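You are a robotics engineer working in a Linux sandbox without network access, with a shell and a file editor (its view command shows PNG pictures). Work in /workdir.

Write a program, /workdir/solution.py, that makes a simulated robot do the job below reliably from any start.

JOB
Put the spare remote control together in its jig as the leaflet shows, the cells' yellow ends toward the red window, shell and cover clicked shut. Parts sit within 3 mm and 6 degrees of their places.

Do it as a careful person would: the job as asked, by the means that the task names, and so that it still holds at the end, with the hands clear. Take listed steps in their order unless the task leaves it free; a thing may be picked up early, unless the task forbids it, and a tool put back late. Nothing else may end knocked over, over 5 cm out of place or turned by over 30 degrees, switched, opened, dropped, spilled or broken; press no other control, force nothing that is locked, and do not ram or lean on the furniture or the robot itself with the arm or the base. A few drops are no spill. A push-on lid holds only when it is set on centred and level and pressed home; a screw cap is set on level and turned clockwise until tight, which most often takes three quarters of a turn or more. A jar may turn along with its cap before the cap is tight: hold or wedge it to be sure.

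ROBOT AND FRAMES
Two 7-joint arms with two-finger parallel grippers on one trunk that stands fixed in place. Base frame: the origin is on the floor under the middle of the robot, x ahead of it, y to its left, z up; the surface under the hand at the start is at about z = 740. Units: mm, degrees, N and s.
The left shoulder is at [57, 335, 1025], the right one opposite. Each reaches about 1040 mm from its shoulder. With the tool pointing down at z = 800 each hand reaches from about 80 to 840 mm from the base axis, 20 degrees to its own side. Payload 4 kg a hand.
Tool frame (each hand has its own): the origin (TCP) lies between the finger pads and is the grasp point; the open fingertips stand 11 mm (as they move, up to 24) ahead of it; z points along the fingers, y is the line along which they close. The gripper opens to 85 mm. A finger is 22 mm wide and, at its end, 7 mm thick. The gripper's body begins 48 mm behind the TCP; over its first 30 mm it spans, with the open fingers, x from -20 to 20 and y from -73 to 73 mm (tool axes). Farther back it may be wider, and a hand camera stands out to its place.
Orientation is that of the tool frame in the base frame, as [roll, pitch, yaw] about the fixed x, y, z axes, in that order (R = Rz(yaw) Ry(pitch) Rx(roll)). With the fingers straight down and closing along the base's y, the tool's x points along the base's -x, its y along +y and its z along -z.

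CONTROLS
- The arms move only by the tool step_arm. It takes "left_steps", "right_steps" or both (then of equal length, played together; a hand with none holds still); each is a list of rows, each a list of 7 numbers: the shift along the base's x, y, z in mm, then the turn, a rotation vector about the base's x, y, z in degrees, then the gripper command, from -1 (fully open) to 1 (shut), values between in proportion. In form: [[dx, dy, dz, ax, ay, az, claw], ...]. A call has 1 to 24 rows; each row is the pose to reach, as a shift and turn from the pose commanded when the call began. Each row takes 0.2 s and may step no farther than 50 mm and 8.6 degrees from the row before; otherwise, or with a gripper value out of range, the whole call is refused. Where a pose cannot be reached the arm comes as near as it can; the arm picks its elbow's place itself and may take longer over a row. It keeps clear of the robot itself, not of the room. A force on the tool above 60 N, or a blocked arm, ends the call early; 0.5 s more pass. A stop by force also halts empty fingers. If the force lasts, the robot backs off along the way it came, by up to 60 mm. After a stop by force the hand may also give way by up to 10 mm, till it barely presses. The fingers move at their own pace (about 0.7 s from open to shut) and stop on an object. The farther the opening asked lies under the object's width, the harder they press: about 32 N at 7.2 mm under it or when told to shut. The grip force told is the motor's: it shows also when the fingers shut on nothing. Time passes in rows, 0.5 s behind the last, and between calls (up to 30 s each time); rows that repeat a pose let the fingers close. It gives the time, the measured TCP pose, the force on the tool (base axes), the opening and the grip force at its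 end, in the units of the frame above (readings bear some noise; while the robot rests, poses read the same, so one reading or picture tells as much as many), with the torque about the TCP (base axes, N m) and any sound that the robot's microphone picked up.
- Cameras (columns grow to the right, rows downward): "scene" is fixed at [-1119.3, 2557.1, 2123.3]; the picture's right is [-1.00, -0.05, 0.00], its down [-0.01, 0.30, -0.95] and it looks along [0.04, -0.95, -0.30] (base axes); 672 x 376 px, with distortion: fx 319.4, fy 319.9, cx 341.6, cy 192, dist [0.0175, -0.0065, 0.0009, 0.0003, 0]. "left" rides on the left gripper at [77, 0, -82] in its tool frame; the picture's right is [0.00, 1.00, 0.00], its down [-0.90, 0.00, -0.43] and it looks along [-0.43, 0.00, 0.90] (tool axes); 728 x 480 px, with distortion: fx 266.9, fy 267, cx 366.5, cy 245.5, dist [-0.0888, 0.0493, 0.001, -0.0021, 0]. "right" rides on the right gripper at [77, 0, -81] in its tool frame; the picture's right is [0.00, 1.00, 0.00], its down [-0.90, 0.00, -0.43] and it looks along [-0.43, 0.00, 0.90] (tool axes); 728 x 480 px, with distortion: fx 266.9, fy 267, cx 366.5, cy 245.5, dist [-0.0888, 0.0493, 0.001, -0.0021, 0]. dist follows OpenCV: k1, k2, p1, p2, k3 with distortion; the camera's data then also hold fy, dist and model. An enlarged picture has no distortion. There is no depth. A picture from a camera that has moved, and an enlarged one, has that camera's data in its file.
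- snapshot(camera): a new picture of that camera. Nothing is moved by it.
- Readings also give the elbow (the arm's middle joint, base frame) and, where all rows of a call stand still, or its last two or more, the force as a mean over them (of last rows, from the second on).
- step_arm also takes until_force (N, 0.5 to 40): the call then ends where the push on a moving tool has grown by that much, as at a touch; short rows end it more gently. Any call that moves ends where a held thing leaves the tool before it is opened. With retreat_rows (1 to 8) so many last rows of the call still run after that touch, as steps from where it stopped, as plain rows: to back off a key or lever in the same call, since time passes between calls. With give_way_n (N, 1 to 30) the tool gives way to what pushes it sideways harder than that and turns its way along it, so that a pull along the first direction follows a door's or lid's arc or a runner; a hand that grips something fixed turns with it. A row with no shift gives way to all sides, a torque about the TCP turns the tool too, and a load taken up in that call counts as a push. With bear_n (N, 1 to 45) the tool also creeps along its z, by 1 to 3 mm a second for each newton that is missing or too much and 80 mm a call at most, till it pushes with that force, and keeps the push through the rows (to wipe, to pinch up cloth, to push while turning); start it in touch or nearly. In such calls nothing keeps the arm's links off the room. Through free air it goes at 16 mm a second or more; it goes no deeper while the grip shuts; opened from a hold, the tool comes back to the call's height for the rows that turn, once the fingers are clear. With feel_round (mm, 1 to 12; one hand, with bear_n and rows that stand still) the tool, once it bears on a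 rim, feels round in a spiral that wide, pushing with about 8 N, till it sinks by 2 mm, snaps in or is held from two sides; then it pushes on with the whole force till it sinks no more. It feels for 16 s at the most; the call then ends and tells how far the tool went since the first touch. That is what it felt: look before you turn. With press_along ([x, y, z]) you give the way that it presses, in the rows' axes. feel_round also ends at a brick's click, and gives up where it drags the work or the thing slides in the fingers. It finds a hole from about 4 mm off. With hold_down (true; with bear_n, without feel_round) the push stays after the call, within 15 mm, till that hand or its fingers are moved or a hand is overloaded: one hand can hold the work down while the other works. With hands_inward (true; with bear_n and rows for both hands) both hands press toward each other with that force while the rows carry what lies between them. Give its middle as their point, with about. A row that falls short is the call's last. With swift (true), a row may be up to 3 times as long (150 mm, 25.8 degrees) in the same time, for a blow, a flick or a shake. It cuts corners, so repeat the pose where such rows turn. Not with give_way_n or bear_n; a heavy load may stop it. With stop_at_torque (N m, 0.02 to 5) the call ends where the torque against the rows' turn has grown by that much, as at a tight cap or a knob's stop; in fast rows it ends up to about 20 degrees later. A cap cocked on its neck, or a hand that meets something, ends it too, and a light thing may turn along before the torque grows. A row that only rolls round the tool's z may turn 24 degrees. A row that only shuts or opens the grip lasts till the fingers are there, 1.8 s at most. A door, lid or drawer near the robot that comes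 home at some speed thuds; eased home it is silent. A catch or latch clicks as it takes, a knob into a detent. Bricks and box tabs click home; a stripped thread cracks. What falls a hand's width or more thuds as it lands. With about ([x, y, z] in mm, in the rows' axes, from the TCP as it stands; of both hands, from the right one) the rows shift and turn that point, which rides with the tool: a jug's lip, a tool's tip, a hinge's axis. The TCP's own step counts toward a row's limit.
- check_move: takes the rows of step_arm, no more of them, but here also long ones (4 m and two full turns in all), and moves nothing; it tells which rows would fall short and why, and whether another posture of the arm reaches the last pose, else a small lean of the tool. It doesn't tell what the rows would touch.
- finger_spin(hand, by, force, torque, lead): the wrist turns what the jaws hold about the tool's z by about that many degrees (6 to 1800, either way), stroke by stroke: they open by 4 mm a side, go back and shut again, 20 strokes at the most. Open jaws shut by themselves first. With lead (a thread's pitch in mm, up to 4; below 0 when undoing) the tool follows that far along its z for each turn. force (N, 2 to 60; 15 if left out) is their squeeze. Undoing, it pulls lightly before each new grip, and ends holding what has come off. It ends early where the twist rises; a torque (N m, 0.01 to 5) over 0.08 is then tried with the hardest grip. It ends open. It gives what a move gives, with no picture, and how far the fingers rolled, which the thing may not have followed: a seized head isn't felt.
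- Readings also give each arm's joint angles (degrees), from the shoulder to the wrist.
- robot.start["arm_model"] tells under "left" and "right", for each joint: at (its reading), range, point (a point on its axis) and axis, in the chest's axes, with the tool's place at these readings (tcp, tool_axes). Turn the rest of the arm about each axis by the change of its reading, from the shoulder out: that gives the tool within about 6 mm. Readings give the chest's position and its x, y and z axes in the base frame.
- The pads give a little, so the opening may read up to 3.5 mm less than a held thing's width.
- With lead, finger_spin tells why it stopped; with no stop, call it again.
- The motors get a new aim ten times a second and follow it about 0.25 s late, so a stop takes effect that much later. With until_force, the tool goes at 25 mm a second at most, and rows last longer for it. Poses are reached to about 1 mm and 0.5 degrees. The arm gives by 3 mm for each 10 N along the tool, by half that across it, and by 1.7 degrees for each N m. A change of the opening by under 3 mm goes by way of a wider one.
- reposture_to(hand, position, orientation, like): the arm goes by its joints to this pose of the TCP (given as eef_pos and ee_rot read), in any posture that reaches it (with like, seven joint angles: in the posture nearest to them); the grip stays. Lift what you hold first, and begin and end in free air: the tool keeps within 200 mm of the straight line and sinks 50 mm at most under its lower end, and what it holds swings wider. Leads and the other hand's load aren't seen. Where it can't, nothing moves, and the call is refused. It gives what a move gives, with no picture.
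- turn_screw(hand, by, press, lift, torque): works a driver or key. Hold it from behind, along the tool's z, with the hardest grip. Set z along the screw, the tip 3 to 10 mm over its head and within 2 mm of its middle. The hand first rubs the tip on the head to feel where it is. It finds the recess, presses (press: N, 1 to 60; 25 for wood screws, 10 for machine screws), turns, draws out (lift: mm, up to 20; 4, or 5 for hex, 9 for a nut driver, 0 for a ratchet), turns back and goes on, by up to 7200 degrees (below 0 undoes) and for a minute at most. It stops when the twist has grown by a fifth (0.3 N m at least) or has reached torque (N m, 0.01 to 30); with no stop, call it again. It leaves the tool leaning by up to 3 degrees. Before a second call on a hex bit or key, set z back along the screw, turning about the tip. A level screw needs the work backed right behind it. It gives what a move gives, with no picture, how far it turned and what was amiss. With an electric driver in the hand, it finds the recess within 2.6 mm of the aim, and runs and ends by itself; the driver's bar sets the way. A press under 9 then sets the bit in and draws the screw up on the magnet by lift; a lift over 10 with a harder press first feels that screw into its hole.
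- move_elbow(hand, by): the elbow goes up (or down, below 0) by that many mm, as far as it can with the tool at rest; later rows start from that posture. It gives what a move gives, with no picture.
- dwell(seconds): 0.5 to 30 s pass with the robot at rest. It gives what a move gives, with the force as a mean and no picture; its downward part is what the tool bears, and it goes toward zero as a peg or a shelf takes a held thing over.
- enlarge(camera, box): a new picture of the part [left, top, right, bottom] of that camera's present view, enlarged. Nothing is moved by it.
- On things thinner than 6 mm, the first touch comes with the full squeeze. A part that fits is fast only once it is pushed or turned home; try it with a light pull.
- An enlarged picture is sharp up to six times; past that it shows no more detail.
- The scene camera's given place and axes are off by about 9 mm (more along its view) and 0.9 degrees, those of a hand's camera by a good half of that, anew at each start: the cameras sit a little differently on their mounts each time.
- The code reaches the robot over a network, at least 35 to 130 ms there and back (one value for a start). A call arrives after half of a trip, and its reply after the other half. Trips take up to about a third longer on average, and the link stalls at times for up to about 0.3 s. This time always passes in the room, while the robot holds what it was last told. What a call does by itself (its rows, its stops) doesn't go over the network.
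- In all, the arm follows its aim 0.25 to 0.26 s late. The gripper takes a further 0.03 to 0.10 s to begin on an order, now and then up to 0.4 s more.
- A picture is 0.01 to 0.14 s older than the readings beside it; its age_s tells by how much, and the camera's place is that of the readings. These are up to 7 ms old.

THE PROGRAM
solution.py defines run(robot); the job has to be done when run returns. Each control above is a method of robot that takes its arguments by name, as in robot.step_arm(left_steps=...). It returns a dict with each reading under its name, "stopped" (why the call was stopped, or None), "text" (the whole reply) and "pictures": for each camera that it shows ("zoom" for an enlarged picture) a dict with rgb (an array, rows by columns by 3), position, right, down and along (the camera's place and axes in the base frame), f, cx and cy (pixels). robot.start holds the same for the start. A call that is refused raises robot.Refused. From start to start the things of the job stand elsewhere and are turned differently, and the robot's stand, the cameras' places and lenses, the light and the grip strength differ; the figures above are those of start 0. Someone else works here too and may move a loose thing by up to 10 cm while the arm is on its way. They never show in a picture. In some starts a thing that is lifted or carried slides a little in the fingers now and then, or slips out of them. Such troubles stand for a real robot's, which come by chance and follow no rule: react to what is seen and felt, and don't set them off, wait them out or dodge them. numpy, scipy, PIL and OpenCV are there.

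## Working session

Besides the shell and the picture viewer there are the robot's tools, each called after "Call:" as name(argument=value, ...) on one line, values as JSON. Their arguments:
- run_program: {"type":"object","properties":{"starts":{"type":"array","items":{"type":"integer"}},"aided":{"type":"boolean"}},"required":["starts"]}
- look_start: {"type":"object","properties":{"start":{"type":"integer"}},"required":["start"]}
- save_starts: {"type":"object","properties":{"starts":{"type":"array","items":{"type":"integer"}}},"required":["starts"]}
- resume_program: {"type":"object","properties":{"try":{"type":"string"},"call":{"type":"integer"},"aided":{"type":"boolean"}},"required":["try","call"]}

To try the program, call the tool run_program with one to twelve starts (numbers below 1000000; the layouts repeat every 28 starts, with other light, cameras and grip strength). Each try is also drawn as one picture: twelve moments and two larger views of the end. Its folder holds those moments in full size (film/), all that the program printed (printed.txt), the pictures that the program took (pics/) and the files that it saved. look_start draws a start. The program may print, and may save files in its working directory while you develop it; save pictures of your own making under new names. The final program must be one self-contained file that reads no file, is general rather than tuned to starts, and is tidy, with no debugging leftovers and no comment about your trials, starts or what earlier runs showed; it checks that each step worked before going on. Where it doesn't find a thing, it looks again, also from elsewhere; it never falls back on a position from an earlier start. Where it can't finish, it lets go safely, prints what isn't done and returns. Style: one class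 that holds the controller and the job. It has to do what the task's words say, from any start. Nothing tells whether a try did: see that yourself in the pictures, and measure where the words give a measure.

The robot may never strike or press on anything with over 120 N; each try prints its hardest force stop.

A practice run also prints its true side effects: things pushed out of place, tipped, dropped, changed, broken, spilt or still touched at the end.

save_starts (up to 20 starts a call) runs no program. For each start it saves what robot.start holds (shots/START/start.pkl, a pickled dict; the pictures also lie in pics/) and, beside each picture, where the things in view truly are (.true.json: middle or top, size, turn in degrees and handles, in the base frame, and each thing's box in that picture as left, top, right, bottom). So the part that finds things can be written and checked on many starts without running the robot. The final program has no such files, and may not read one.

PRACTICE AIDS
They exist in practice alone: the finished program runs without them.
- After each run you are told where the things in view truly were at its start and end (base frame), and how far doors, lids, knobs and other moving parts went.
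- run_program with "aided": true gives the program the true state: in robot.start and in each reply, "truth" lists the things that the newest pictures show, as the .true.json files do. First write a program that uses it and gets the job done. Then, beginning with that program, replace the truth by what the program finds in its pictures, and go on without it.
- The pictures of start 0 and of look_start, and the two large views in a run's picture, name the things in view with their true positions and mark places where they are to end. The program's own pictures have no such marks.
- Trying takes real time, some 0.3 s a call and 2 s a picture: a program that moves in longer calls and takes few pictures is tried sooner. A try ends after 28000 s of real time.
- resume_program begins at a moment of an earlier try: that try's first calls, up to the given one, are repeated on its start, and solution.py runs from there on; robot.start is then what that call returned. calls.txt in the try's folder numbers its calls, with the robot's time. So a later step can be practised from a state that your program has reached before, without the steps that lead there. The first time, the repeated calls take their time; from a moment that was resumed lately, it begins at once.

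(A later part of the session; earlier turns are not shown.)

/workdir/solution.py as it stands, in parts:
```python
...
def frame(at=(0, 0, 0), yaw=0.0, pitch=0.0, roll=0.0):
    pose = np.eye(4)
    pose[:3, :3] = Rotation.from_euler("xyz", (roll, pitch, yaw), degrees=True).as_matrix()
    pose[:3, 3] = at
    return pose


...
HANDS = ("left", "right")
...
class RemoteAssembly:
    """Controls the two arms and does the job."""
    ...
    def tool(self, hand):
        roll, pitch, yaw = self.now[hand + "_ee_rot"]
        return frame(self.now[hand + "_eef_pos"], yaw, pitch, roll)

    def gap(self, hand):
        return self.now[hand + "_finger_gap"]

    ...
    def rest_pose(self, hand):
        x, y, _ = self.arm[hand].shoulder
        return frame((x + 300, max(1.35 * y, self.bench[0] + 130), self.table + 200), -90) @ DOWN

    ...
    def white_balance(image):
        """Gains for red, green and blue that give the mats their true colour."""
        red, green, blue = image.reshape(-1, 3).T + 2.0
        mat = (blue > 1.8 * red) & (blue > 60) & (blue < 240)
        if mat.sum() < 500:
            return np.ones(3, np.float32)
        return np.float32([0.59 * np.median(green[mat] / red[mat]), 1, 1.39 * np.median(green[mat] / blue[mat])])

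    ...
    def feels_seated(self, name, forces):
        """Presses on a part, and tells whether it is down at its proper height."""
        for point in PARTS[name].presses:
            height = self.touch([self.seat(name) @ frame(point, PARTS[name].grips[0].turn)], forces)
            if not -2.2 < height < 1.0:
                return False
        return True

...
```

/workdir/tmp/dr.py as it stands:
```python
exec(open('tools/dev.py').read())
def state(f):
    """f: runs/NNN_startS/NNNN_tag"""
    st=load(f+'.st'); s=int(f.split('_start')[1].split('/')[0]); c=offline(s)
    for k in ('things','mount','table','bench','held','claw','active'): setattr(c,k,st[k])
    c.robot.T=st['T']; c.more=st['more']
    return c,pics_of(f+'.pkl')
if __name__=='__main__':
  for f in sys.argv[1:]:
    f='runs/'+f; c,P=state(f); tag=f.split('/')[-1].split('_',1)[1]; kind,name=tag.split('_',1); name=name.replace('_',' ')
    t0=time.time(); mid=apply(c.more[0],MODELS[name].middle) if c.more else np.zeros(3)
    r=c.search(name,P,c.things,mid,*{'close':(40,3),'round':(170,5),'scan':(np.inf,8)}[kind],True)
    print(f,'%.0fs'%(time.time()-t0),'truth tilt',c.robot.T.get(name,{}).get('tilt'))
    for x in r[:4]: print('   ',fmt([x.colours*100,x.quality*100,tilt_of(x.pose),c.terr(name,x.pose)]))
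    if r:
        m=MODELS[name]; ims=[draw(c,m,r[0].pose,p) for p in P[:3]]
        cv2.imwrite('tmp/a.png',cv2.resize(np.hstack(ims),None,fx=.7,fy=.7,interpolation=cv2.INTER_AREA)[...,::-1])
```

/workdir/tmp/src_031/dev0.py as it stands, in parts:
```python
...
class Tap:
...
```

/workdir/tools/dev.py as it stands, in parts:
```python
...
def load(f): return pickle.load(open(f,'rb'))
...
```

```bash
cd /workdir; cat src/f_plan.py src/e_look.py
```

```text
    # ------------------------------------------------------------------ planning

    def seat(self, name):
        """Where a part belongs, going by where its host was last measured."""
        host = PARTS[name].host
        place = self.things[host]
        height = self.table if host == "jig" else self.seat(host)[2, 3]
        return frame((*place[:2, 3], height), heading(place[:3, 0])) @ self.places[name]

    def holds(self, grips, slides, best_lean=0):
        """The ways to hold a part, each with a cost: its grip and the tool's pose in the part's frame."""
        holds, leans = [], [lean for lean in range(-65, 66, 5) if abs(abs(lean) - best_lean) <= 40 - best_lean / 2]
        for grip, turn, lean, slide in product(grips, (0, 180), leans, slides):
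            pose = frame(yaw=grip.turn + turn) @ DOWN @ frame(pitch=lean)
            tip = self.tip(grip.width)
            pose[:3, 3] = (grip.at + apply(frame(yaw=grip.turn), (slide, 0, 0))
                           - apply(pose, (-7 * np.tanh(5 * pose[2, 0]), 0, tip - 3)))
            pose[2, 3] += grip.at[2] - apply(pose, [(-11, 0, tip), (11, 0, tip)])[:, 2].min()
            cost = ((abs(lean) - best_lean) / 12) ** 2 + abs(slide) / 10 + grip.cost
            holds.append(SimpleNamespace(cost=cost, width=grip.width, rise=grip.rise, pose=pose))
        return holds

    def opening_for(self, name, hand, hold, pose):
        """The widest useful opening with which the hand can come down round a part, if there is one."""
        tool, obstacles = pose @ hold.pose, self.obstacles(hand, name)
        if self.reaches(hand, tool, tool @ frame((0, 0, -35)), raised(tool, 35)):
            least = min(1.5, self.clearance(apply(tool, self.tip_points(hold.width, hold.width)), obstacles) - 0.3)
            for opening in hold.width + np.array([16, 10, 6] if least > -0.1 else []):
                if self.clearance(apply(tool, self.tip_points(opening, hold.width)), obstacles) > max(0.1, least):
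                    body = self.hand_points(opening)
                    way = np.vstack([apply(tool @ frame((0, 0, -back)), body) for back in (0, 15, 30)])
                    if (self.clearance(way, obstacles) > max(0.1, least)
                            and self.clearance(way, [(pose, MODELS[name].boxes)]) > 0.5):
                        return opening
        return None

    def plan_move(self, name, start, goals, holds, final=False):
        """The best hand and hold that take a part from one pose to one of the others, if any do."""
        options = []
        for hand, hold in product(HANDS, holds):
            if self.reaches(hand, start @ hold.pose):
                cost = hold.cost + self.strain(hand, start @ hold.pose) / 3
                options += [(cost + self.strain(hand, goal @ hold.pose) + rank / 100, hand, hold, goal)
                            for rank, goal in enumerate(goals) if self.reaches(hand, goal @ hold.pose)]
        openings = {}
        for cost, hand, hold, goal in sorted(options, key=lambda option: option[0]):
            if (hand, id(hold)) not in openings:
                openings[hand, id(hold)] = self.opening_for(name, hand, hold, start)
            if openings[hand, id(hold)] and self.reaches(hand, raised(goal @ hold.pose, 35)):
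                if final or self.opening_for(name, hand, hold, goal):
                    return SimpleNamespace(cost=cost, hand=hand, hold=hold, opening=openings[hand, id(hold)],
                                           goal=goal, final=final)
        return None

    def free_spots(self, name):
        """Bare places on the bench for a part, beginning with those that both hands reach with ease."""
        model, obstacles, spots = MODELS[name], self.obstacles("left", name)[1:], []
        radius = norm((model.high - model.low)[:2]) / 2 + 30
        disc = spread(-radius, radius, -radius, radius, 3, step=10)
        disc = disc[norm(disc, axis=1) < radius + 1]
        for spot in sorted(spread(380, 800, -400, 400, self.table, step=20),
                           key=lambda spot: norm(spot[:2] - (490, self.things["jig"][1, 3] / 2))):
            if all(norm(spot - other) > 110 for other in spots) and self.clearance(spot + disc, obstacles) > 5:
                spots.append(spot)
                yield spot - model.low[2] * UP
        raise Setback(f"there is no free place for the {name} that a hand can take it to")

    def plan_stage(self, name, goals, holds, spare, stance=np.eye(4), final=True, aside=False):
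        """A move to one of the goals if a good hold allows that, or else to a spot in between.

        Gives None if the fingers can't get round the part at all.
        """
        start = self.things[name]
        if not any(self.opening_for(name, hand, hold, start) for hold, hand in product(holds + spare, HANDS)):
            return None
        direct = None if aside else self.plan_move(name, start, goals, holds, final)
        if direct and direct.cost < 4.5:
            return direct
        for spot in self.free_spots(name):
            stops = sorted((frame(spot, yaw) @ stance for yaw in range(0, 360, 30)),
                           key=lambda stop: -np.trace(inv(stop) @ start))
            onward = [self.plan_move(name, stop, goals, holds, final) for stop in stops]
            least = min([move.cost for move in onward if move], default=np.inf)
            if direct and direct.cost < least + 2.5:
                return direct
            stops = [stop for stop, move in zip(stops, onward) if move and move.cost < least + 0.3]
            move = self.plan_move(name, start, stops, holds + spare) or direct
            if move:
                return move

    def plan_raising(self, name, model):
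        """To right a fallen part, the fingers take it leaning one way and set it down leaning the other.

        A part that lies on its back is set on its edge, so far round that it tips on by itself.
        """
        grips = grips_of([(0, 0.7 * UP, 2 * model.high[1]), (90, 0.7 * UP, 2 * model.high[0])], 2.2)
        swing = min(round(tilt_of(model.stance)), 110)
        holds = self.holds(grips[:1], (model.high[0] - 1.5) * np.array([-1, -0.7, 0.7, 1]), swing / 2)
        spare = self.holds(grips, (0, -8, 8))
        for hold in holds + spare:
            hold.pose = inv(model.stance) @ hold.pose
        slant = frame(pitch=tilt_of(model.stance) - swing)
        spot = next(self.free_spots(name)) + (1 - apply(slant, MODELS[name].corners)[:, 2].min()) * UP
        return self.plan_stage(name, [frame(spot, yaw) @ slant for yaw in range(0, 360, 30)], holds, spare,
                               model.stance, final=False)

    def plan(self, name, aside):
        """The next move of a part; if it is to go aside, not the one into its place."""
        part, start = PARTS[name], self.things[name]
        model = attitude(name, start)[0]
        if model is not MODELS[name]:
            return self.plan_raising(name, model)
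        seats = sorted((self.seat(name) @ frame(yaw=turn) for turn in part.turns),
                       key=lambda seat: -np.trace(inv(seat) @ start))
        return self.plan_stage(name, seats, self.holds(part.grips, part.slides), self.holds(part.spare, part.slides),
                               aside=aside)

    def plan_drag(self, name):
        """A level shift that takes a part to its place, if that is close by, or else to where it has more room."""
        pose, model = self.things[name], MODELS[name]
        if self.near_seat(name, pose, 9, 20):
            return (self.seat(name) - pose)[:3, 3] * (1, 1, 0)
        heights = self.height_map(self.things_but(name))
        body, middle = apply(pose, model.bulk), apply(pose, model.middle)
        around = middle + spread(-30, 30, -30, 30, 0, step=2)

        def crowding(shift):
            rubs = np.mean([heights(body + share * shift) > body[:, 2] + 1.5 for share in (0.25, 0.5, 0.75, 1)])
            return 20 * rubs + np.mean(heights(around + shift) > middle[2])

        return min((apply(frame(yaw=yaw), (length, 0, 0)) for yaw in range(0, 360, 15) for length in (10, 20, 30)),
                   key=crowding)

    # ------------------------------------------------------------------ looking about

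    def note_bench(self, picture):
        """Notes how far to the right and to the left this picture shows the bench."""
        x, middle, _ = picture.tool[:3, 3]
        for y in np.arange(middle - 500, middle + 500, 5):
            pixels = self.project(picture, spread(x - 100, x + 150, y, y, self.table))
            column, row = np.clip(pixels, 0, np.array(picture.image.shape[1::-1]) - 1).astype(int).T
            if np.mean(self.colour(picture, "wood")[row, column] * self.colour(picture, "open")[row, column]) > 0.3:
                self.bench = min(self.bench[0], y), max(self.bench[1], y)

    def sweep(self, hand, x, ys, yaw):
        """Pictures of the bench from above."""
        pictures = []
        for y in ys:
            place = (x, max(y, self.bench[0] + 150), self.table + 250)
            self.travel(hand, self.within_reach(hand, frame(place, yaw) @ DOWN))
            pictures.append(self.shoot(hand, box=(0.13, 0.03, 0.87, 0.77)))
            self.note_bench(pictures[-1])
        return pictures

    def things_but(self, name):
        return {other: pose for other, pose in self.things.items() if other != name}

    def obstacles(self, hand, but=None):
        """Poses and boxes of what this hand has to keep clear of."""
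        x, y, z = self.rest_pose(HANDS[hand == "left"])[:3, 3]
        room = np.array([(-2e3, 2e3, -2e3, 2e3, 0, self.table), (-2e3, 2e3, -2e3, self.bench[0], 0, 3e3),
                         (x - 300, x + 95, y - 95, y + 95, z - 25, 3e3)])
        return [(np.eye(4), room)] + [(pose, MODELS[name].boxes) for name, pose in self.things_but(but).items()]

    @staticmethod
    def clearance(points, obstacles):
        """The least distance of these points from the obstacles, below zero if they enter one."""
        least = np.inf
        for pose, boxes in obstacles:
            local = apply(inv(pose), points)
            if (np.maximum(boxes[:, 0::2].min(0) - local.max(0), local.min(0) - boxes[:, 1::2].max(0)) < least).all():
                beyond = np.maximum(boxes[:, 0::2] - local[:, None], local[:, None] - boxes[:, 1::2]).max(2)
                least = min(least, beyond.min())
        return least

    def height_over_support(self, name, pose):
        """How far a part would sink from this pose before it met anything."""
        points, least = apply(pose, MODELS[name].bulk), np.inf
        for place, boxes in self.obstacles(self.active, name):
            local = apply(inv(place), points)[:, None]
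            over = (local > boxes[:, 0::2]).all(2) & (local[..., :2] < boxes[:, 1:4:2]).all(2)
            least = (local[..., 2] - boxes[:, 5])[over].min(initial=least)
        return least

    def hand_points(self, gap):
        """Points on the fingers, the gripper, its camera and the wrist."""
        boxes = [*self.finger_boxes(gap)[[2, 5]], (-45, 45, -45, 45, -300, -75), (45, 95, -25, 25, -120, -70)]
        return np.vstack([spread(*box, step=22) for box in boxes]
                         + [spread(*box, step=6) for box in self.finger_boxes(gap)[[0, 1, 3, 4]]])

    def tip_points(self, opening, width):
        """Points that fill the space through which the fingertips close."""
        tip = self.tip(width)
        return np.vstack([spread(*box, step=2.2) for box in
                          both_boxes([(-11, 11, width / 2, opening / 2 + 7, tip - 2, tip)])])

    def views(self, hand, point, distance, sway=0.0):
        """Tool poses from which the camera can look at a point, leaning outward no more than is needed."""
        out, obstacles = heading(point - self.arm[hand].shoulder), self.obstacles(hand)
        body, poses = self.hand_points(85), []
        for lean in (0, 10, 20, 30, 40):
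            for turn in range(0, 360, 20):
                pose = frame(yaw=out, pitch=-lean, roll=sway) @ frame(yaw=turn) @ DOWN
                pose[:3, 3] = point - apply(pose @ self.mount[hand], (0, 0, distance))
                if self.reaches(hand, pose) and self.clearance(apply(pose, body), obstacles) > 12:
                    poses.append(pose)
            if len(poses) >= 12:
                break
        return poses

    def spread_views(self, hand, point, distance, count, given=(), sway=0.0):
        """So many views that differ most in direction from each other and from the given ones."""
        poses, chosen = self.views(hand, point, distance, sway), list(given)
        for _ in range(min(count, len(poses))):
            def merit(pose):
                rays = [(other @ self.mount[hand])[:3, 2] for other in (pose, *chosen)]
                apart = min([norm(rays[0] - ray) for ray in rays[1:]], default=0)
                return min(apart, 0.6) - 0.5 * max(0, rays[0][2] + 0.85) - abs(
                    self.posture(hand, pose)[0][6] - self.now[hand + "_joint angles"][6]) / 2000
            chosen.append(max(poses, key=merit))
        side = 1 if self.now[hand + "_joint angles"][6] < 0 else -1
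        return sorted(chosen[len(given):], key=lambda pose: side * self.posture(hand, pose)[0][6])

    @staticmethod
    def surround(model, pose, margin):
        """The corners of a box round a thing."""
        return apply(pose, model.corners + margin * np.sign(model.corners - model.middle))

    def solve_mount(self, hand, pictures, rough):
        """Works out where a hand's camera really sits from its pictures of the jig, and where the jig is."""
        sights = []
        for picture in pictures:
            blank = np.zeros(picture.image.shape[:2])
            pose = rough
            for rise in (10, 8, 4):
                pose = self.polish(JIG, pose, [picture], [blank], rise)[1]
            pose = self.fit(JIG, pose, [picture], (5, 5, 5, 1, 1, 3), reaches=(14, 10, 7, 5)).pose
            found = self.fit(JIG, pose, [picture], (3, 3, 3, 1, 1, 1))
            if found.quality > 0.6:
                sights.append((picture, self.project(picture, apply(found.pose, JIG.corners))))
        if len(sights) < 4:
            raise Setback("the jig is not clearly seen")

        def misses(change):
            corners, shift = apply(rough @ twist(change[:6]), JIG.corners), twist(change[6:])
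            return np.concatenate([(self.project(picture, corners, self.camera(picture) @ shift) - pixels).ravel()
                                   for picture, pixels in sights] + [change[6:] / MOUNT_DOUBT, change[2:5] * 30])

        change = least_squares(misses, np.zeros(12), loss="cauchy", f_scale=3).x
        self.mount[hand] = self.mount[hand] @ twist(change[6:])
        found = self.fit(JIG, rough @ twist(change[:6]), pictures, (2, 2, 0.01, 0.01, 0.01, 1), MOUNT_DOUBT,
                         reaches=(5, 4, 3, 2, 2, 2))
        self.mount[hand] = self.mount[hand] @ found.mount
        return found

    def refit(self, name, pictures, pose, doubt, model=None):
        """Fits a part's edges, leaving out those that other things hide."""
        covers = self.obstacles(self.active, name)[1:]
        return self.fit(model or MODELS[name], pose, pictures, np.full(6, doubt), covers=covers)

    def grounded(self, name, pictures, pose):
        """A part that seems nearly level and nearly on its support is taken to be quite so."""
        model, level = attitude(name, pose)
        lean = tilt_of(pose @ inv(model.stance))
        if name in SMALL and lean < 15:    # these are too small to show their lean well
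            hover = self.height_over_support(name, level @ model.stance)
            if -3.5 < hover < 7:
                doubt = (2, 2, 0.03, 0.03, 0.03, 2)
                return self.refit(name, pictures, raised(level, -hover), doubt, model).pose @ model.stance
        hover = self.height_over_support(name, pose)
        return raised(pose, -hover if abs(hover) < 1.6 and lean < 2.5 else 0)

    def close_ups(self, name, pose, count=3, distance=160, margin=16):
        """Pictures of a place from several sides."""
        model = MODELS[name]
        middle = apply(pose, model.middle)
        hand = min(HANDS, key=lambda hand: norm(middle - self.arm[hand].shoulder) - 60 * (hand == self.active))
        self.use(hand)
        self.set_gap(hand, 85, wait=0)
        pictures = []
        for view in self.spread_views(hand, middle, distance, count):
            self.travel(hand, view)
            pictures.append(self.shoot(hand, self.surround(model, pose, margin)))
        return pictures

    def calibrate(self, hand):
        """Looks at the jig from all round."""
        jig, pictures, views = self.things["jig"], [], []
        self.use(hand)
        for x, distance, count in ((0, 180, 3), (-80, 200, 1), (80, 200, 1), (0, 290, 1)):
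            for view in self.spread_views(hand, apply(jig, (x, 0, 15)), distance, count, views):
                self.travel(hand, view)
                views.append(view)
                pictures.append(self.shoot(hand, self.surround(JIG, jig, 18)))
        return pictures
```

```bash
cd /workdir; cat > tools/sp.py <<'E'
# sp.py out.png width files... : montage of png files
import sys,cv2,numpy as np
W=int(sys.argv[2]); ims=[]
for f in sys.argv[3:]:
    im=cv2.imread(f).astype(float)/255
    im=cv2.resize((255*np.clip(im/np.percentile(im,99),0,1)**.7).astype(np.uint8),(W,int(W*.66)),interpolation=cv2.INTER_AREA)
    cv2.putText(im,f.split('runs/')[1][:-4],(4,12),0,.4,(0,0,255)); ims.append(im)
n=max(1,1500//W); ims+=[ims[0]*0]*(-len(ims)%n)
cv2.imwrite(sys.argv[1],np.vstack([np.hstack(ims[k:k+n]) for k in range(0,len(ims),n)]))
E
P=runs/031_start111/pics; python3 tools/sp.py tmp/v.png 500 $P/{497,500,505,509,512,515,522,526,540,543}_zoom.png
```

```text
(no output)
```

View /workdir/tmp/v.png

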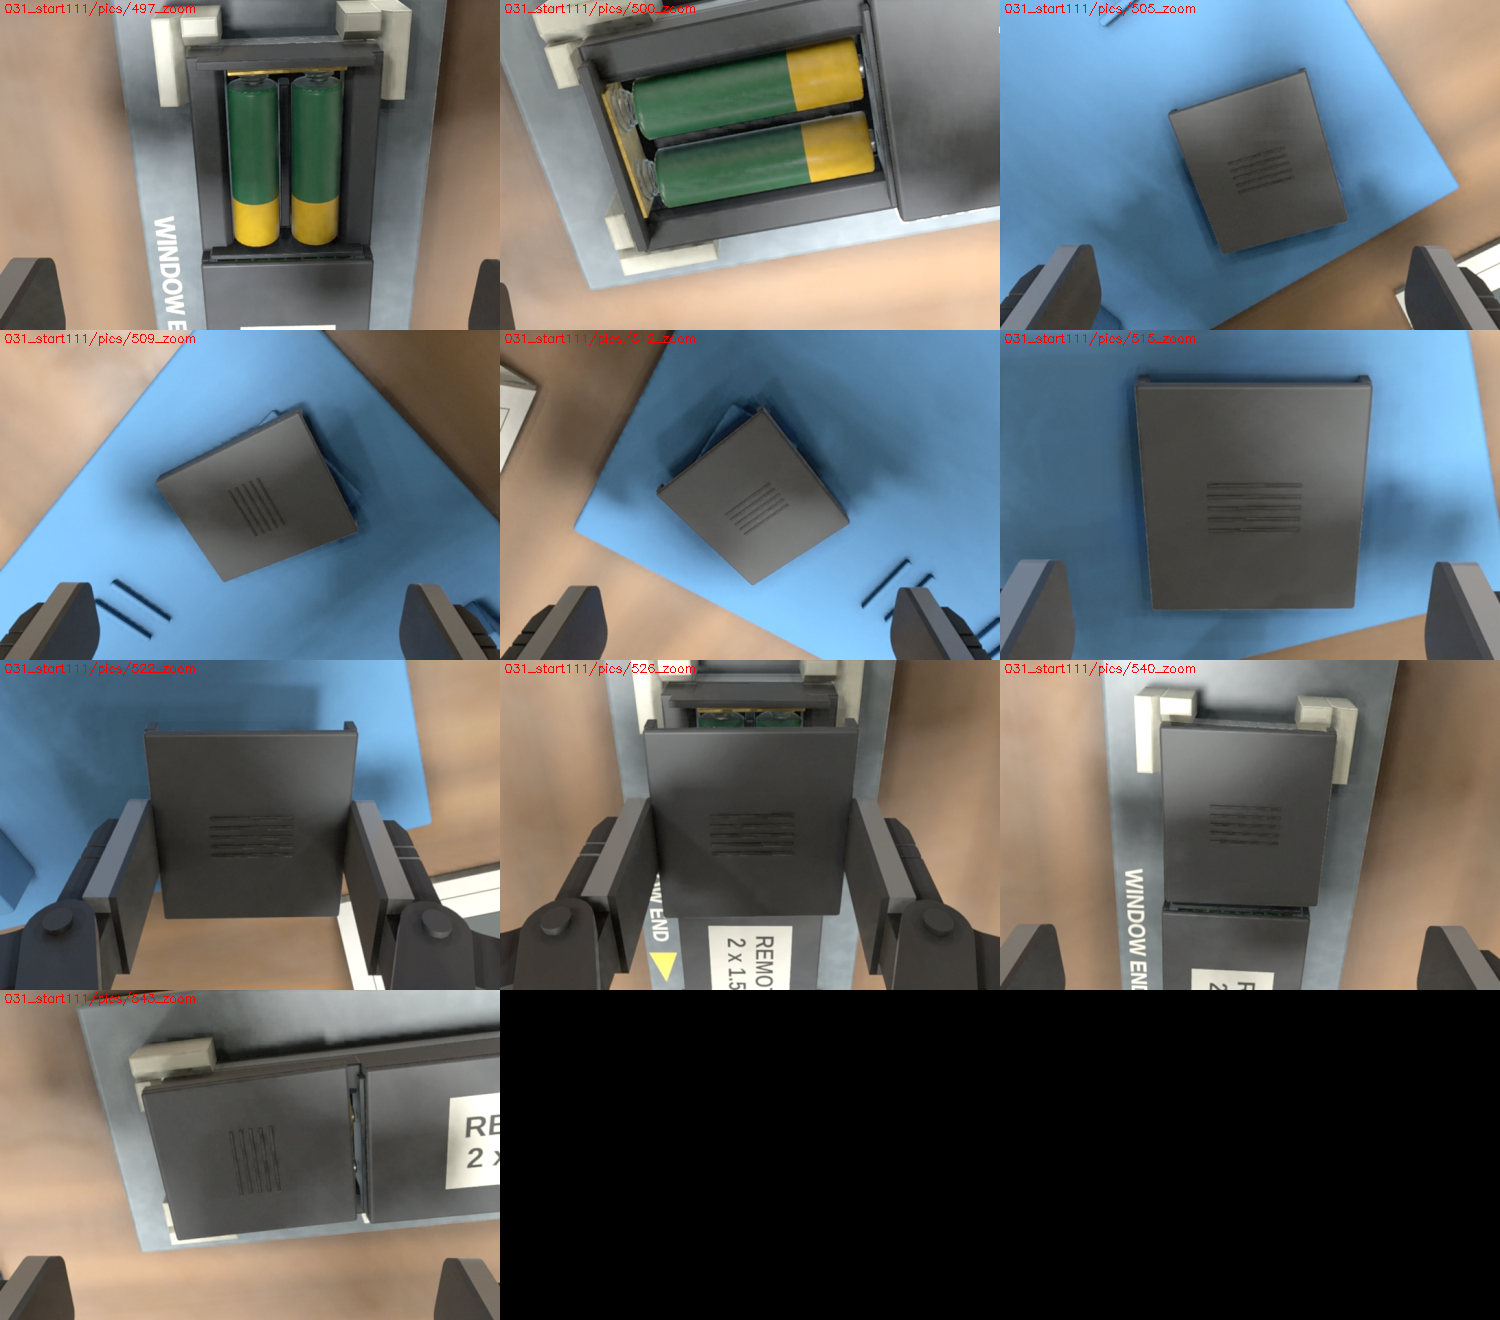

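```bash
cd /workdir; for r in runs/030_start* runs/029* runs/028* runs/027* runs/026*; do echo "== $r"; grep -hE "(plan|held|down|press|set) cover" $r/notes.txt 2>/dev/null | cut -c1-170 | tail -7; done 2>&1 | head -150
```

```text
== runs/030_start47
714 held cover [0.7 -0.0 -0.0 -0.1 0.6 0.2] 0.88 [1.2 -0.2 -0.5 0.3 0.6 -0.2] 0.83 52.0
716 held cover [0.1 -0.1 -0.0 -0.1 -1.0 0.2] 0.89 [1.0 -0.1 -0.4 -0.0 0.3 0.4] 0.87 52.0
719 down cover [0 0] 0.0 [0.1 0.2 7.9 0.1 -0.1 -0.0]
726 down cover [1 0] 0.0 [1.5 0.6 7.3 -0.4 -1.5 -0.0]
732 down cover [-1 0] 0.0 [-0.4 -0.6 0.5 0.0 -0.4 -0.0]
736 press cover [8] -0.3 4
741 set cover [0.1 -0.1 0.0 -1.1 0.2 -0.4] 0.68 truth [0.3 -0.4 0.5 -179.8 0.0]
== runs/030_start48
478 plan cover right 3.9 52 68 True 0.5
487 held cover [0.1 0.4 0.0 -0.1 -0.0 -0.0] 0.90 [0.1 0.3 -0.0 -0.5 -0.1 -0.3] 0.91 52.0
491 held cover [-0.0 0.4 0.0 -0.1 -0.3 -0.1] 0.84 [0.1 0.4 -0.0 -0.4 -0.1 0.0] 0.94 52.0
496 down cover [0 0] 0.0 [-0.4 -0.1 0.3 -0.2 0.4 -0.2]
501 press cover [8] -0.6 4
506 set cover [-0.6 -0.1 -0.0 -0.4 1.2 -0.1] 0.78 truth [-0.7 -0.7 0.5 -179.8 0.0]
== runs/030_start49
567 down cover [0 0] 0.0 [0.3 0.1 4.3 -0.6 -0.0 0.1]
574 down cover [1 0] 0.0 [0.4 -1.2 3.8 -0.3 -0.7 -0.3]
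581 down cover [-1 0] 0.0 [-0.7 0.9 4.4 -1.5 -1.2 0.1]
584 held cover [0.6 0.1 -0.0 0.2 0.1 -0.3] 0.86 [-0.4 0.2 0.8 -0.1 -3.1 0.0] 0.92 51.8
590 down cover [0 0] 0.0 [0.6 -0.1 0.2 0.6 0.8 0.1]
595 press cover [8] -0.7 4
600 set cover [0.1 -0.5 -0.0 -0.6 0.9 0.2] 0.78 truth [0.6 0.2 0.5 179.9 0.0]
== runs/030_start50
402 held cover [-0.2 -0.4 -0.0 -2.6 0.0 -0.0] 1.00 [0.1 0.1 -1.5 -3.3 0.1 -0.1] 0.99 60.3
414 plan cover left 0.4 52 68 True 0.0
428 held cover [0.1 0.0 -0.0 0.0 0.0 -0.1] 0.79 [0.5 -0.1 -0.6 0.0 -0.3 -0.2] 0.91 52.0
430 held cover [0.1 0.1 -0.0 -0.0 0.1 -0.0] 0.82 [-0.3 -0.1 -0.5 0.2 -1.8 -0.0] 0.97 52.0
437 down cover [0 0] 0.0 [-0.7 -0.7 1.0 -0.8 -1.3 -0.1]
442 press cover [8] -0.5 4
447 set cover [-0.3 -0.4 -0.0 -1.4 -0.8 0.2] 0.89 truth [0.4 -0.2 0.5 -0.2 0.0]
== runs/030_start51
== runs/030_start52
478 down cover [-1 0] 0.0 [-1.6 0.4 4.0 1.2 0.0 0.2]
481 held cover [1.5 -0.3 0.0 0.2 0.5 -0.2] 0.92 [1.5 -0.4 0.0 0.3 0.4 -0.3] 0.92 52.1
489 down cover [0 0] 0.0 [-0.4 1.1 4.1 -0.2 -0.2 -0.1]
497 down cover [0 1] 0.0 [-0.0 1.5 4.4 0.5 -0.1 -0.1]
503 down cover [0 -1] 0.0 [0.3 -1.1 -0.2 0.4 -1.1 0.2]
508 press cover [8] -0.5 4
513 set cover [-0.7 -1.2 0.0 1.6 1.5 -0.3] 0.90 truth [1.2 -1.0 0.5 -0.1 0.0]
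== runs/030_start53
== runs/030_start54
== runs/030_start55
== runs/030_start63
== runs/030_start67
424 plan cover right 19.8 52 58 True 3.9
436 held cover [-0.2 -0.1 -0.0 -0.1 0.2 0.3] 0.90 [0.5 -0.0 -0.8 -0.2 1.6 0.4] 0.93 52.1
440 held cover [-0.3 -0.1 -0.0 0.0 -0.5 0.0] 0.79 [-0.1 -0.1 -0.7 -0.0 -1.1 0.1] 0.83 52.1
445 down cover [0 0] 0.0 [-0.2 0.6 2.5 0.0 0.6 0.1]
453 down cover [1 0] 0.0 [1.3 0.4 1.2 0.4 -1.6 -0.4]
460 press cover [8] -0.3 4
465 set cover [0.8 0.7 -0.0 1.6 -0.4 0.5] 0.82 truth [-1.0 0.8 0.5 179.9 0.0]
== runs/030_start70
422 plan cover right 14.6 52 62 True 1.6
431 held cover [-0.2 -0.2 -0.1 -0.1 1.0 -0.5] 0.77 [1.0 -0.3 -0.1 0.5 2.1 -0.6] 0.89 52.5
436 held cover [0.1 -0.4 -0.0 0.2 0.8 -0.2] 0.77 [-0.1 -0.3 -0.2 0.9 1.0 -0.9] 0.94 52.5
442 down cover [0 0] 0.0 [-0.6 0.2 0.8 -0.9 0.0 -0.0]
447 press cover [8] -0.5 4
452 set cover [0.1 0.2 -0.0 0.9 -0.8 0.0] 0.77 truth [-0.1 -0.3 0.5 -179.9 0.0]
== runs/029_start44
429 down cover [0 0] 0.0 [1.1 4.4 12.9 -0.0 1.1 1.4]
437 down cover [1 0] 0.0 [0.3 2.8 12.7 0.9 0.8 -0.2]
447 down cover [-1 0] 0.0 [-3.3 -0.0 12.2 0.5 -1.9 0.2]
450 held cover [-0.2 0.2 -0.0 0.0 0.2 -0.1] 0.95 [0.7 0.3 -0.4 0.2 1.4 0.1] 0.95 52.2
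455 down cover [0 0] 0.0 [0.7 -0.6 0.4 0.8 -0.5 -0.3]
459 press cover [8] -0.5 4
464 set cover [0.6 0.2 0.0 -0.5 1.3 -0.3] 0.83 truth [0.3 0.5 0.5 0.0 0.0]
== runs/028_start43
== runs/028_start44
812 plan cover right 5.2 52 68 True 0.8
826 plan cover right 6.5 52 68 True 0.7
835 held cover [-0.1 -0.3 0.0 0.1 4.3 0.1] 0.79 [0.6 -0.7 1.4 0.4 3.0 -0.0] 0.93 51.8
1002 plan cover left 0.5 52 68 True 0.0
1173 plan cover left 0.5 60 76 False 5.7
1326 plan cover left 7.2 52 68 True 1.9
1434 plan cover left 2.7 60 76 False 5.5
== runs/028_start45
== runs/028_start46
654 plan cover right 1.2 52 68 True 0.1
664 held cover [-0.2 -0.2 0.0 -0.1 -0.9 -0.3] 0.72 [-0.2 -0.5 -0.9 -0.1 1.1 -0.6] 0.98 52.1
668 held cover [0.6 -0.3 -0.0 -0.1 0.3 -0.2] 0.75 [-0.2 -0.6 -1.2 -0.1 1.2 -0.6] 0.95 52.1
672 down cover [0 0] 0.0 [0.7 0.2 -0.6 -0.2 -1.1 -0.1]
676 press cover [8] -0.3 4
681 set cover [0.3 -0.4 0.0 -1.2 1.1 0.5] 0.82 truth [0.7 -0.4 0.5 -0.9 0.0]
== runs/027_start40
== runs/026_start36
```

```bash
cd /workdir; cat src/dev0.py src/dev5.py tools/rs.py tools/lg.sh tools/mk.sh tools/final.sh; tail -40 runs/030_start55/log.txt | cut -c1-260
```

```text
import pickle, time
def dump(name, pics):
    pickle.dump([dict(vars(p), maps={}, image=cv2.imencode('.png',np.clip(p.image+.5,0,255).astype(np.uint8))[1]) for p in pics], open(name+'.pkl','wb'))
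NAMES={'remote jig':'jig','rubber keypad':'keypad','green circuit board':'board','red window':'window','spring contact':'spring','battery cell':'first cell','battery cover':'cover'}
def truth(r,d):
    cells=[]
    for t in r.get('truth',[]):
        n=NAMES.get(t['name'],t['name'])
        if 'leaflet' in n: n='leaflet'
        if n=='first cell' and n in d and norm(np.subtract(d[n]['centre'],t['centre']))>8: n='second cell'
        d[n]=t
    return d
def tpose(n,t):
    m=MODELS[n]; return frame(t['centre'],t['yaw'])@frame(-m.middle)
class Tap:
    def __init__(s,r): s.r=r; s.start=r.start; s.T=truth(r.start,{}); s.Refused=r.Refused; s.f=open('log.txt','w'); s.n=0; s.c=None
    def note(s,*a): print(*a,file=s.f,flush=True)
    def __getattr__(s,n):
        def f(**k):
            o=getattr(s.r,n)(**k); truth(o,s.T); s.n+=1
            h=k.get('hand') or ('left' if 'left_steps' in k else 'right')
            if h+'_elbow' in o:
                r=lambda v,d=0:' '.join(f'{x:.{d}f}' for x in v)
                s.note(s.n,'t%.0f'%o['time_s'],n[:4],h[0],len(k.get(h+'_steps',[])),'P',r(o[h+'_eef_pos'],1),'R',r(o[h+'_ee_rot'],1),'g %.1f'%o[h+'_finger_gap'],'F',r(o[h+'_force']),'J',r(o[h+'_joint angles']),'E',r(o[h+'_elbow']),{a:b for a,b in k.items() if 'steps' not in a and a not in('hand','position','orientation','like')} or '',(o['stopped'] or '')[:70],*[l for l in o['text'].split('\n') if any(w in l.lower() for w in('sound','click','thud','felt','heard','snap','slid'))])
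            else: s.note(s.n,n)
            return o
        return f
def fmt(a):
    if isinstance(a,(np.ndarray,list,tuple)): return '['+' '.join(fmt(x) for x in a)+']'
    return '%.2f'%a if isinstance(a,np.float32) else '%.1f'%a if isinstance(a,float) else str(a)[:110]
def _note(self,*a):
    line=' '.join(map(fmt,a))
    if hasattr(self.robot,'note'):
        self.robot.note('##',line); print(self.robot.n,line,file=open('notes.txt','a'))
def _keep(self,name,pics,*more):
    if hasattr(self.robot,'note'):
        name='%04d_%s'%(self.robot.n,name.replace(' ','_')); dump(name,pics)
        pickle.dump(dict(more=more,things=self.things,mount=self.mount,table=self.table,bench=self.bench,T=self.robot.T,held=self.held,claw=self.claw,active=self.active),open(name+'.st','wb'))
RemoteAssembly.note=_note; RemoteAssembly.keep=_keep
def terr(c,n,pose):
    T=c.robot.T; ks=[k for k in T if k==n or ('cell' in k and 'cell' in n)]
    if not ks: return None
    t=min((T[k] for k in ks),key=lambda t:norm(apply(pose,MODELS[n].middle)-t['centre']))
    return np.r_[apply(pose,MODELS[n].middle)-t['centre'],(heading(pose[:3,0])-t['yaw']+180)%360-180,t['tilt']]
def _terr(c,n,pose):
    e=terr(c,n,pose) if hasattr(c.robot,'T') else None
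    return '' if e is None else e
RemoteAssembly.terr=_terr
DROP=0
def _trouble(c,name,e):
    c.bad=getattr(c,'bad',[])+[name+str(e)]
    if 'slipped' not in str(e) and c.bad.count(c.bad[-1])>3: raise Setback('dev stop')
RemoteAssembly.dev_trouble=_trouble
_step=RemoteAssembly.step
def step(c,hand,poses,**o):
    h=c.held
    if h and not hasattr(h,'doom'):
        h.doom=c.rng.random()<DROP/(1+2*c.drops.count(h.name)); h.at=c.rng.choice([3,15,30,50,80,120,200])
    if h and h.doom and not o:
        seat=c.seat(h.name)
        for k,p in enumerate(poses):
            if norm((p@h.pose-seat)[:2,3])<h.at and len(poses)>1:
                h.doom=False; c.drops.append(h.name); aim=c.aim[hand]; claw=c.claw[hand]
                ps=(list(poses)+[poses[-1]]*3)[:k+2][:19]; ps+=[ps[-1]]*5; j=max(0,min(k,17)-1)
                rows=[[*(q-aim)[:3,3].tolist(),*untwist(q@inv(aim))[3:].tolist(),(1-(h.gap+5)/42.5) if j<=i<j+4 else claw] for i,q in enumerate(ps)]
                c.note('INJECT',h.name,h.at)
                return c.heed(hand,ps[-1],c.robot.step_arm(**{hand+'_steps':rows}))
    return _step(c,hand,poses,**o)
RemoteAssembly.step=step
def run(robot):
    c=RemoteAssembly(Tap(robot)); c.rng=np.random.default_rng(int(abs(robot.start['pictures']['left']['rgb'].sum()))); c.drops=[]
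    try: c.assemble()
    finally: print('t',c.now['time_s'],'clicks',c.clicks,'injected',c.drops)
"""rs.py RUN/SET name [DROP] : builds a solution.py that goes on with part `name` from the saved state (after a slip)"""
exec(open('/workdir/tmp/dr.py').read().split("if __name__")[0])
import base64,subprocess
run,tag=sys.argv[1].split('/'); name=sys.argv[2]; s=int(run.split('start')[1])
st=load(f'runs/{run}/{tag}.st'); start=load(f'shots/{s%28}/start.pkl')
bal={};lens={}
for h in HANDS:
    rgb=cv2.imread(f'runs/{run}/pics/000_{h}.png')[...,::-1]; bal[h]=RemoteAssembly.white_balance(rgb); j=json.load(open(f'runs/{run}/pics/000_{h}.json'))
    lens[h]=dict(j,shape=rgb.shape)
things=dict(st['things'])
if name not in things and st['more']: things[name]=st['more'][0]
keep={k:v for k,v in start.items() if k not in('pictures','truth','text')}
blob=base64.b64encode(pickle.dumps(dict(keep=keep,bal=bal,lens=lens,things=things,mount=st['mount'],table=st['table'],bench=st['bench'],T=st['T']))).decode()
open('tmp/_rs.py','w').write(f'''
import base64
DROP={sys.argv[3] if len(sys.argv)>3 else 0}
def run(robot):
    S=pickle.loads(base64.b64decode("{blob}")); r=Tap(robot); now=robot.start
    r.start=dict(S['keep'],pictures={{h:dict(S['lens'][h],rgb=np.zeros(S['lens'][h]['shape'],np.uint8)) for h in HANDS}})
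    c=RemoteAssembly(r); r.T=dict(S['T'],**r.T); c.now=now; c.aim={{h:c.tool(h) for h in HANDS}}; c.balance=S['bal']
    c.things,c.mount,c.table,c.bench=S['things'],S['mount'],S['table'],S['bench']
    c.active=max(HANDS,key=lambda h:norm((c.tool(h)-c.rest_pose(h))[:3,3]))
    c.claw={{h:1-c.gap(h)/42.5 for h in HANDS}}; c.claw={{h:max(-1,v) for h,v in c.claw.items()}}
    c.fitted=list(PARTS)[:list(PARTS).index("{name}")]; c.clicks=sum(PARTS[n].clicks for n in c.fitted); c.effort["{name}"]=1
    c.rng=np.random.default_rng(1); c.drops=[]
    try:
        c.recover(); c.fit_part("{name}")
    finally: print('t',c.now['time_s'],'clicks',c.clicks,c.fitted)
''')
subprocess.run(['tools/mk.sh','src/dev0.py','src/dev5.py','tmp/_rs.py'])
#!/bin/bash
# lg.sh run_start from to : log lines between two call numbers
awk -v a=$2 -v b=$3 '$1 ~ /^[0-9]+$/ {n=$1} n>=a && n<=b' runs/$1/log.txt | sed -E 's/stopped in row ([0-9]+) \([a-z]+ hand\): the force.*as mu[c]?/T\1/; s/ E [-0-9]+ [-0-9]+ [-0-9]+//; s/.until_force.: //' | grep -v enlarge | cut -c1-190
#!/bin/bash
cd /workdir; cat src/[a-h]_*.py "$@" > solution.py; python3 -m py_compile solution.py
#!/bin/bash
cd /workdir; cat src/[a-h]_*.py | grep -v '#dev$' > solution.py; python3 -m py_compile solution.py
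awk 'length>120{print "LONG",FNR": "$0}' solution.py
python3 - <<'PY'
import ast,re,collections
s=open('/workdir/solution.py').read(); t=ast.parse(s)
words=collections.Counter(re.findall(r'\w+',s))
for n in ast.walk(t):
    if isinstance(n,(ast.FunctionDef,ast.ClassDef)) and words[n.name]<2: print('unused',n.name)
    if isinstance(n,ast.FunctionDef):
        loads={m.id for m in ast.walk(n) if isinstance(m,ast.Name) and isinstance(m.ctx,ast.Load)}
        for v in {m.id for m in ast.walk(n) if isinstance(m,ast.Name) and isinstance(m.ctx,ast.Store)}|{a.arg for a in n.args.args}:
            if v not in loads and v!='_': print('unused var',n.name,v)
for n in t.body:
    if isinstance(n,ast.Assign):
        for m in ast.walk(n.targets[0]):
            if isinstance(m,ast.Name) and words[m.id]<2: print('unused',m.id)
print(len(s.splitlines()),'lines', [w for w in ('note(','keep(','terr','dev','truth','open(') if 'self.'+w in s or w in('truth','open(') and w in s])
PY
26 t71 repo r 0 P 581.9 -51.5 836.0 R 180.0 0.1 -11.9 g 85.2 F -1 -0 0 J 28 49 1 70 -1 61 -39 E 342 -184 1300  
27 t72 step r 1 P 584.3 -52.6 836.2 R 180.0 0.2 -11.9 g 85.2 F -1 -1 0 J 28 49 1 70 -1 61 -39 E 343 -185 1300  
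28 enlarge
29 t78 repo r 0 P 584.1 -52.7 836.2 R 180.0 0.0 -111.6 g 85.2 F 0 -0 -0 J 27 49 -1 70 1 61 -140 E 347 -187 1298  
30 t79 step r 2 P 579.5 18.1 854.4 R 179.9 -0.1 -105.7 g 85.2 F 0 -0 -0 J 33 53 -2 59 1 68 -140 E 344 -152 1279  
31 enlarge
32 t83 repo r 0 P 579.6 18.5 853.9 R 179.8 0.1 -45.3 g 85.2 F -0 1 1 J 34 53 1 59 -1 68 -79 E 342 -148 1278  
33 t84 step r 4 P 587.4 -139.6 854.3 R -179.9 0.0 -59.5 g 85.2 F 0 0 -0 J 22 44 4 78 -3 59 -77 E 332 -225 1329  
34 enlarge
35 t89 repo r 0 P 587.4 -140.1 854.2 R 180.0 0.0 19.5 g 85.2 F 0 1 0 J 20 44 -0 77 0 59 -0 E 338 -238 1326  
36 t91 step r 4 P 626.6 -29.4 934.8 R 180.0 -0.1 28.2 g 85.2 F 0 -0 -1 J 27 52 -2 46 1 82 -0 E 354 -184 1287  
37 enlarge
38 t102 step r 11 P 357.8 -446.7 941.1 R -179.5 0.0 -21.6 g 85.2 F 0 -0 0 J -8 9 16 118 -4 53 5 E 129 -344 1441  
39 t135 step l 13 P 580.1 -56.6 834.7 R -179.7 -0.2 63.7 g 85.3 F 0 1 -0 J 31 58 -16 52 14 71 -107 E 373 152 1248  
40 enlarge
41 t136 step l 1 P 577.8 -59.7 834.8 R -179.9 -0.1 63.8 g 85.3 F 0 -0 0 J 31 58 -16 53 14 71 -108 E 370 150 1248  
42 t142 repo l 0 P 580.1 -57.0 835.2 R -179.8 0.3 -36.6 g 85.3 F -0 0 -0 J 36 57 -2 53 2 70 -1 E 352 128 1252  
43 t143 step l 1 P 581.8 -53.4 834.3 R 179.8 -0.1 -36.1 g 85.3 F -0 -1 1 J 35 57 -2 54 2 70 -1 E 353 132 1254  
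44 enlarge
45 t148 repo l 0 P 581.8 -53.4 834.0 R -179.8 0.0 -135.9 g 85.3 F 0 -1 -0 J 36 57 0 54 -0 69 100 E 349 128 1253  
46 enlarge
47 t152 repo l 0 P 582.1 -52.9 834.0 R -180.0 0.0 -95.5 g 85.3 F -1 -0 -0 J 36 57 -0 54 0 70 59 E 346 128 1253  
48 t152 step l 2 P 580.0 18.4 853.3 R -179.8 -0.1 -90.1 g 85.3 F -0 -1 1 J 31 50 0 66 -0 64 59 E 338 173 1296  
49 enlarge
50 t157 repo l 0 P 580.2 17.6 853.3 R -179.7 0.2 -170.4 g 85.3 F 1 0 -0 J 30 50 -2 66 2 64 138 E 344 176 1300  
51 t159 step l 4 P 574.8 -130.4 851.3 R 179.8 0.0 178.7 g 85.3 F 0 1 0 J 41 65 -5 34 4 82 138 E 353 88 1204  
52 enlarge
53 t168 repo l 0 P 575.1 -129.9 850.9 R -179.8 0.0 -4.6 g 85.3 F 1 -0 -1 J 42 65 1 34 -1 82 -37 E 347 80 1204  
54 t170 step l 3 P 629.3 -49.7 933.3 R 179.8 0.2 3.7 g 85.3 F -0 0 -1 J 34 62 2 25 -2 94 -37 E 369 130 1224  
55 enlarge
## cal right [0.2 -0.1 -0.0 0.3 0.0]
## cal left [0.1 -0.1 -0.0 0.2 0.0]
## found front shell 1.2 0.88 [-1.1 1.4 -0.2 0.0 0.0]
## found back shell 0.9 0.94 [-0.6 1.1 1.2 0.4 2.0]
## found keypad 1.1 0.99 [-0.5 1.3 -0.4 0.1 0.0]
## found board 1.0 0.94 [0.1 1.6 -0.8 0.3 3.0]
## found cover 1.2 0.88 [-1.1 1.9 0.4 180.0 6.0]
## found first cell 0.8 0.81 [-0.5 -0.4 2.5 0.3 0.0]
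## found second cell 0.8 0.77 [0.4 1.3 2.3 0.1 0.0]
## found window 0.9 0.80 [0.0 0.5 1.0 -0.5 0.0]
```

```bash
cd /workdir; ls runs/030_start55 | head -30; ls runs | grep -E "start(27|55|83)$"; cat > tmp/mkr.py <<'E'
exec(open('/workdir/tmp/dr.py').read().split("if __name__")[0])
import base64,subprocess
run='031_start111'; s=111
start=load(f'shots/{s%28}/start.pkl')
bal={};lens={}
for h in HANDS:
    rgb=cv2.imread(f'runs/{run}/pics/000_{h}.png')[...,::-1]; bal[h]=RemoteAssembly.white_balance(rgb); j=json.load(open(f'runs/{run}/pics/000_{h}.json'))
    lens[h]=dict(j,shape=rgb.shape)
keep={k:v for k,v in start.items() if k not in('pictures','truth','text')}
blob=base64.b64encode(pickle.dumps(dict(keep=keep,bal=bal,lens=lens))).decode()
open('tmp/_rs.py','w').write(f'''
import base64
def run(robot):
    S=pickle.loads(base64.b64decode("{blob}")); r=Tap(robot); now=robot.start
    r.start=dict(S['keep'],pictures={{h:dict(S['lens'][h],rgb=np.zeros(S['lens'][h]['shape'],np.uint8)) for h in HANDS}})
    c=RemoteAssembly(r); c.now=now; c.aim={{h:c.tool(h) for h in HANDS}}; c.balance=S['bal']
    c.active=max(HANDS,key=lambda h:norm((c.tool(h)-c.rest_pose(h))[:3,3])); c.bench=(-800,800)
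    c.claw={{h:max(-1,1-c.gap(h)/42.5) for h in HANDS}}
    print(c.active, now[c.active+'_eef_pos'], now[c.active+'_ee_rot'], c.gap(c.active))
    def show(tag):
        r.snapshot(camera=c.active)
        print(tag,[(k,r.T[k]['centre'],r.T[k]['yaw'],r.T[k]['tilt']) for k in ('cover','back shell') if k in r.T],c.clicks)
    show('released')
    c.things={{n:frame((580,-50,z),-90) for n,z in (('jig',740),('front shell',756.4),('back shell',763.7))}}
    c.feels_seated('cover',[8]); show('8')
    c.feels_seated('cover',[3,35]); show('35')
''')
subprocess.run(['tools/mk.sh','src/dev0.py','tmp/_rs.py'])
E
OMP_NUM_THREADS=1 python3 tmp/mkr.py; tail -5 solution.py | cut -c1-200
```

```text
0019_survey.pkl
0019_survey.st
0055_jig_left.pkl
0055_jig_left.st
0055_jig_right.pkl
0055_jig_right.st
log.txt
notes.txt
pics
printed.txt
solution.py
011_start27
030_start55
        print(tag,[(k,r.T[k]['centre'],r.T[k]['yaw'],r.T[k]['tilt']) for k in ('cover','back shell') if k in r.T],c.clicks)
    show('released')
    c.things={n:frame((580,-50,z),-90) for n,z in (('jig',740),('front shell',756.4),('back shell',763.7))}
    c.feels_seated('cover',[8]); show('8')
    c.feels_seated('cover',[3,35]); show('35')
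```

Call:
resume_program(try="031_start111", call=483, aided=true)

```text
start 111: the program ran to its end; ended at 1147 s after 14 calls; force stops 0; side effects: none; picture: runs/032_start111/film.png
truly, at the start (base frame, mm): front shell middle [540.0, 255.0, 757.0], turned -93.0 degrees; rubber keypad middle [619.0, 236.0, 757.0], turned -93.0 degrees; green circuit board middle [776.0, 276.0, 750.0], turned 61.0 degrees; red window middle [544.0, -375.0, 755.0], turned -88.0 degrees; spring contact middle [895.0, -367.0, 747.0], turned 120.0 degrees; back shell middle [594.0, -513.0, 752.0], turned -149.0 degrees; battery cell middle [423.0, -249.0, 747.0], turned -122.0 degrees; battery cell middle [452.0, -150.0, 747.0], turned 12.0 degrees; battery cover middle [681.0, -273.0, 752.0], turned -16.0 degrees; keypad mat middle [620.0, 251.0, 746.0], turned -93.0 degrees; battery mat middle [618.0, -337.0, 753.0], turned -88.0 degrees; remote jig middle [580.0, -50.0, 755.0], turned -90.0 degrees
truly, at the end (base frame, mm): front shell middle [580.0, -51.0, 760.0], turned -90.0 degrees; green circuit board middle [581.0, -47.0, 767.0], turned -90.0 degrees; back shell middle [580.0, -51.0, 773.0], turned -90.0 degrees; battery cover middle [581.0, 12.0, 779.0], turned -90.0 degrees; remote jig middle [580.0, -50.0, 755.0], turned -90.0 degrees; keypad mat middle [620.0, 251.0, 746.0], turned -93.0 degrees; remote leaflet middle [866.0, -49.0, 873.0], turned -89.0 degrees; battery mat middle [618.0, -337.0, 753.0], turned -88.0 degrees
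solution.py:574: RuntimeWarning: invalid value encountered in matmul
  return frame((x + 300, max(1.35 * y, self.bench[0] + 130), self.table + 200), -90) @ DOWN
left [360.0, 445.7, 939.9] [-179.9, 0.1, 41.9] 85.4
released [('cover', [581.0, 12.0, 779.0], -90.0, 0), ('back shell', [580.0, -51.0, 773.0], -90.0, 0)] 0
8 [('cover', [581.0, 12.0, 779.0], -90.0, 0), ('back shell', [580.0, -51.0, 773.0], -90.0, 0)] 0
35 [('cover', [581.0, 12.0, 779.0], -90.0, 0), ('back shell', [580.0, -51.0, 773.0], -90.0, 0)] 0
```

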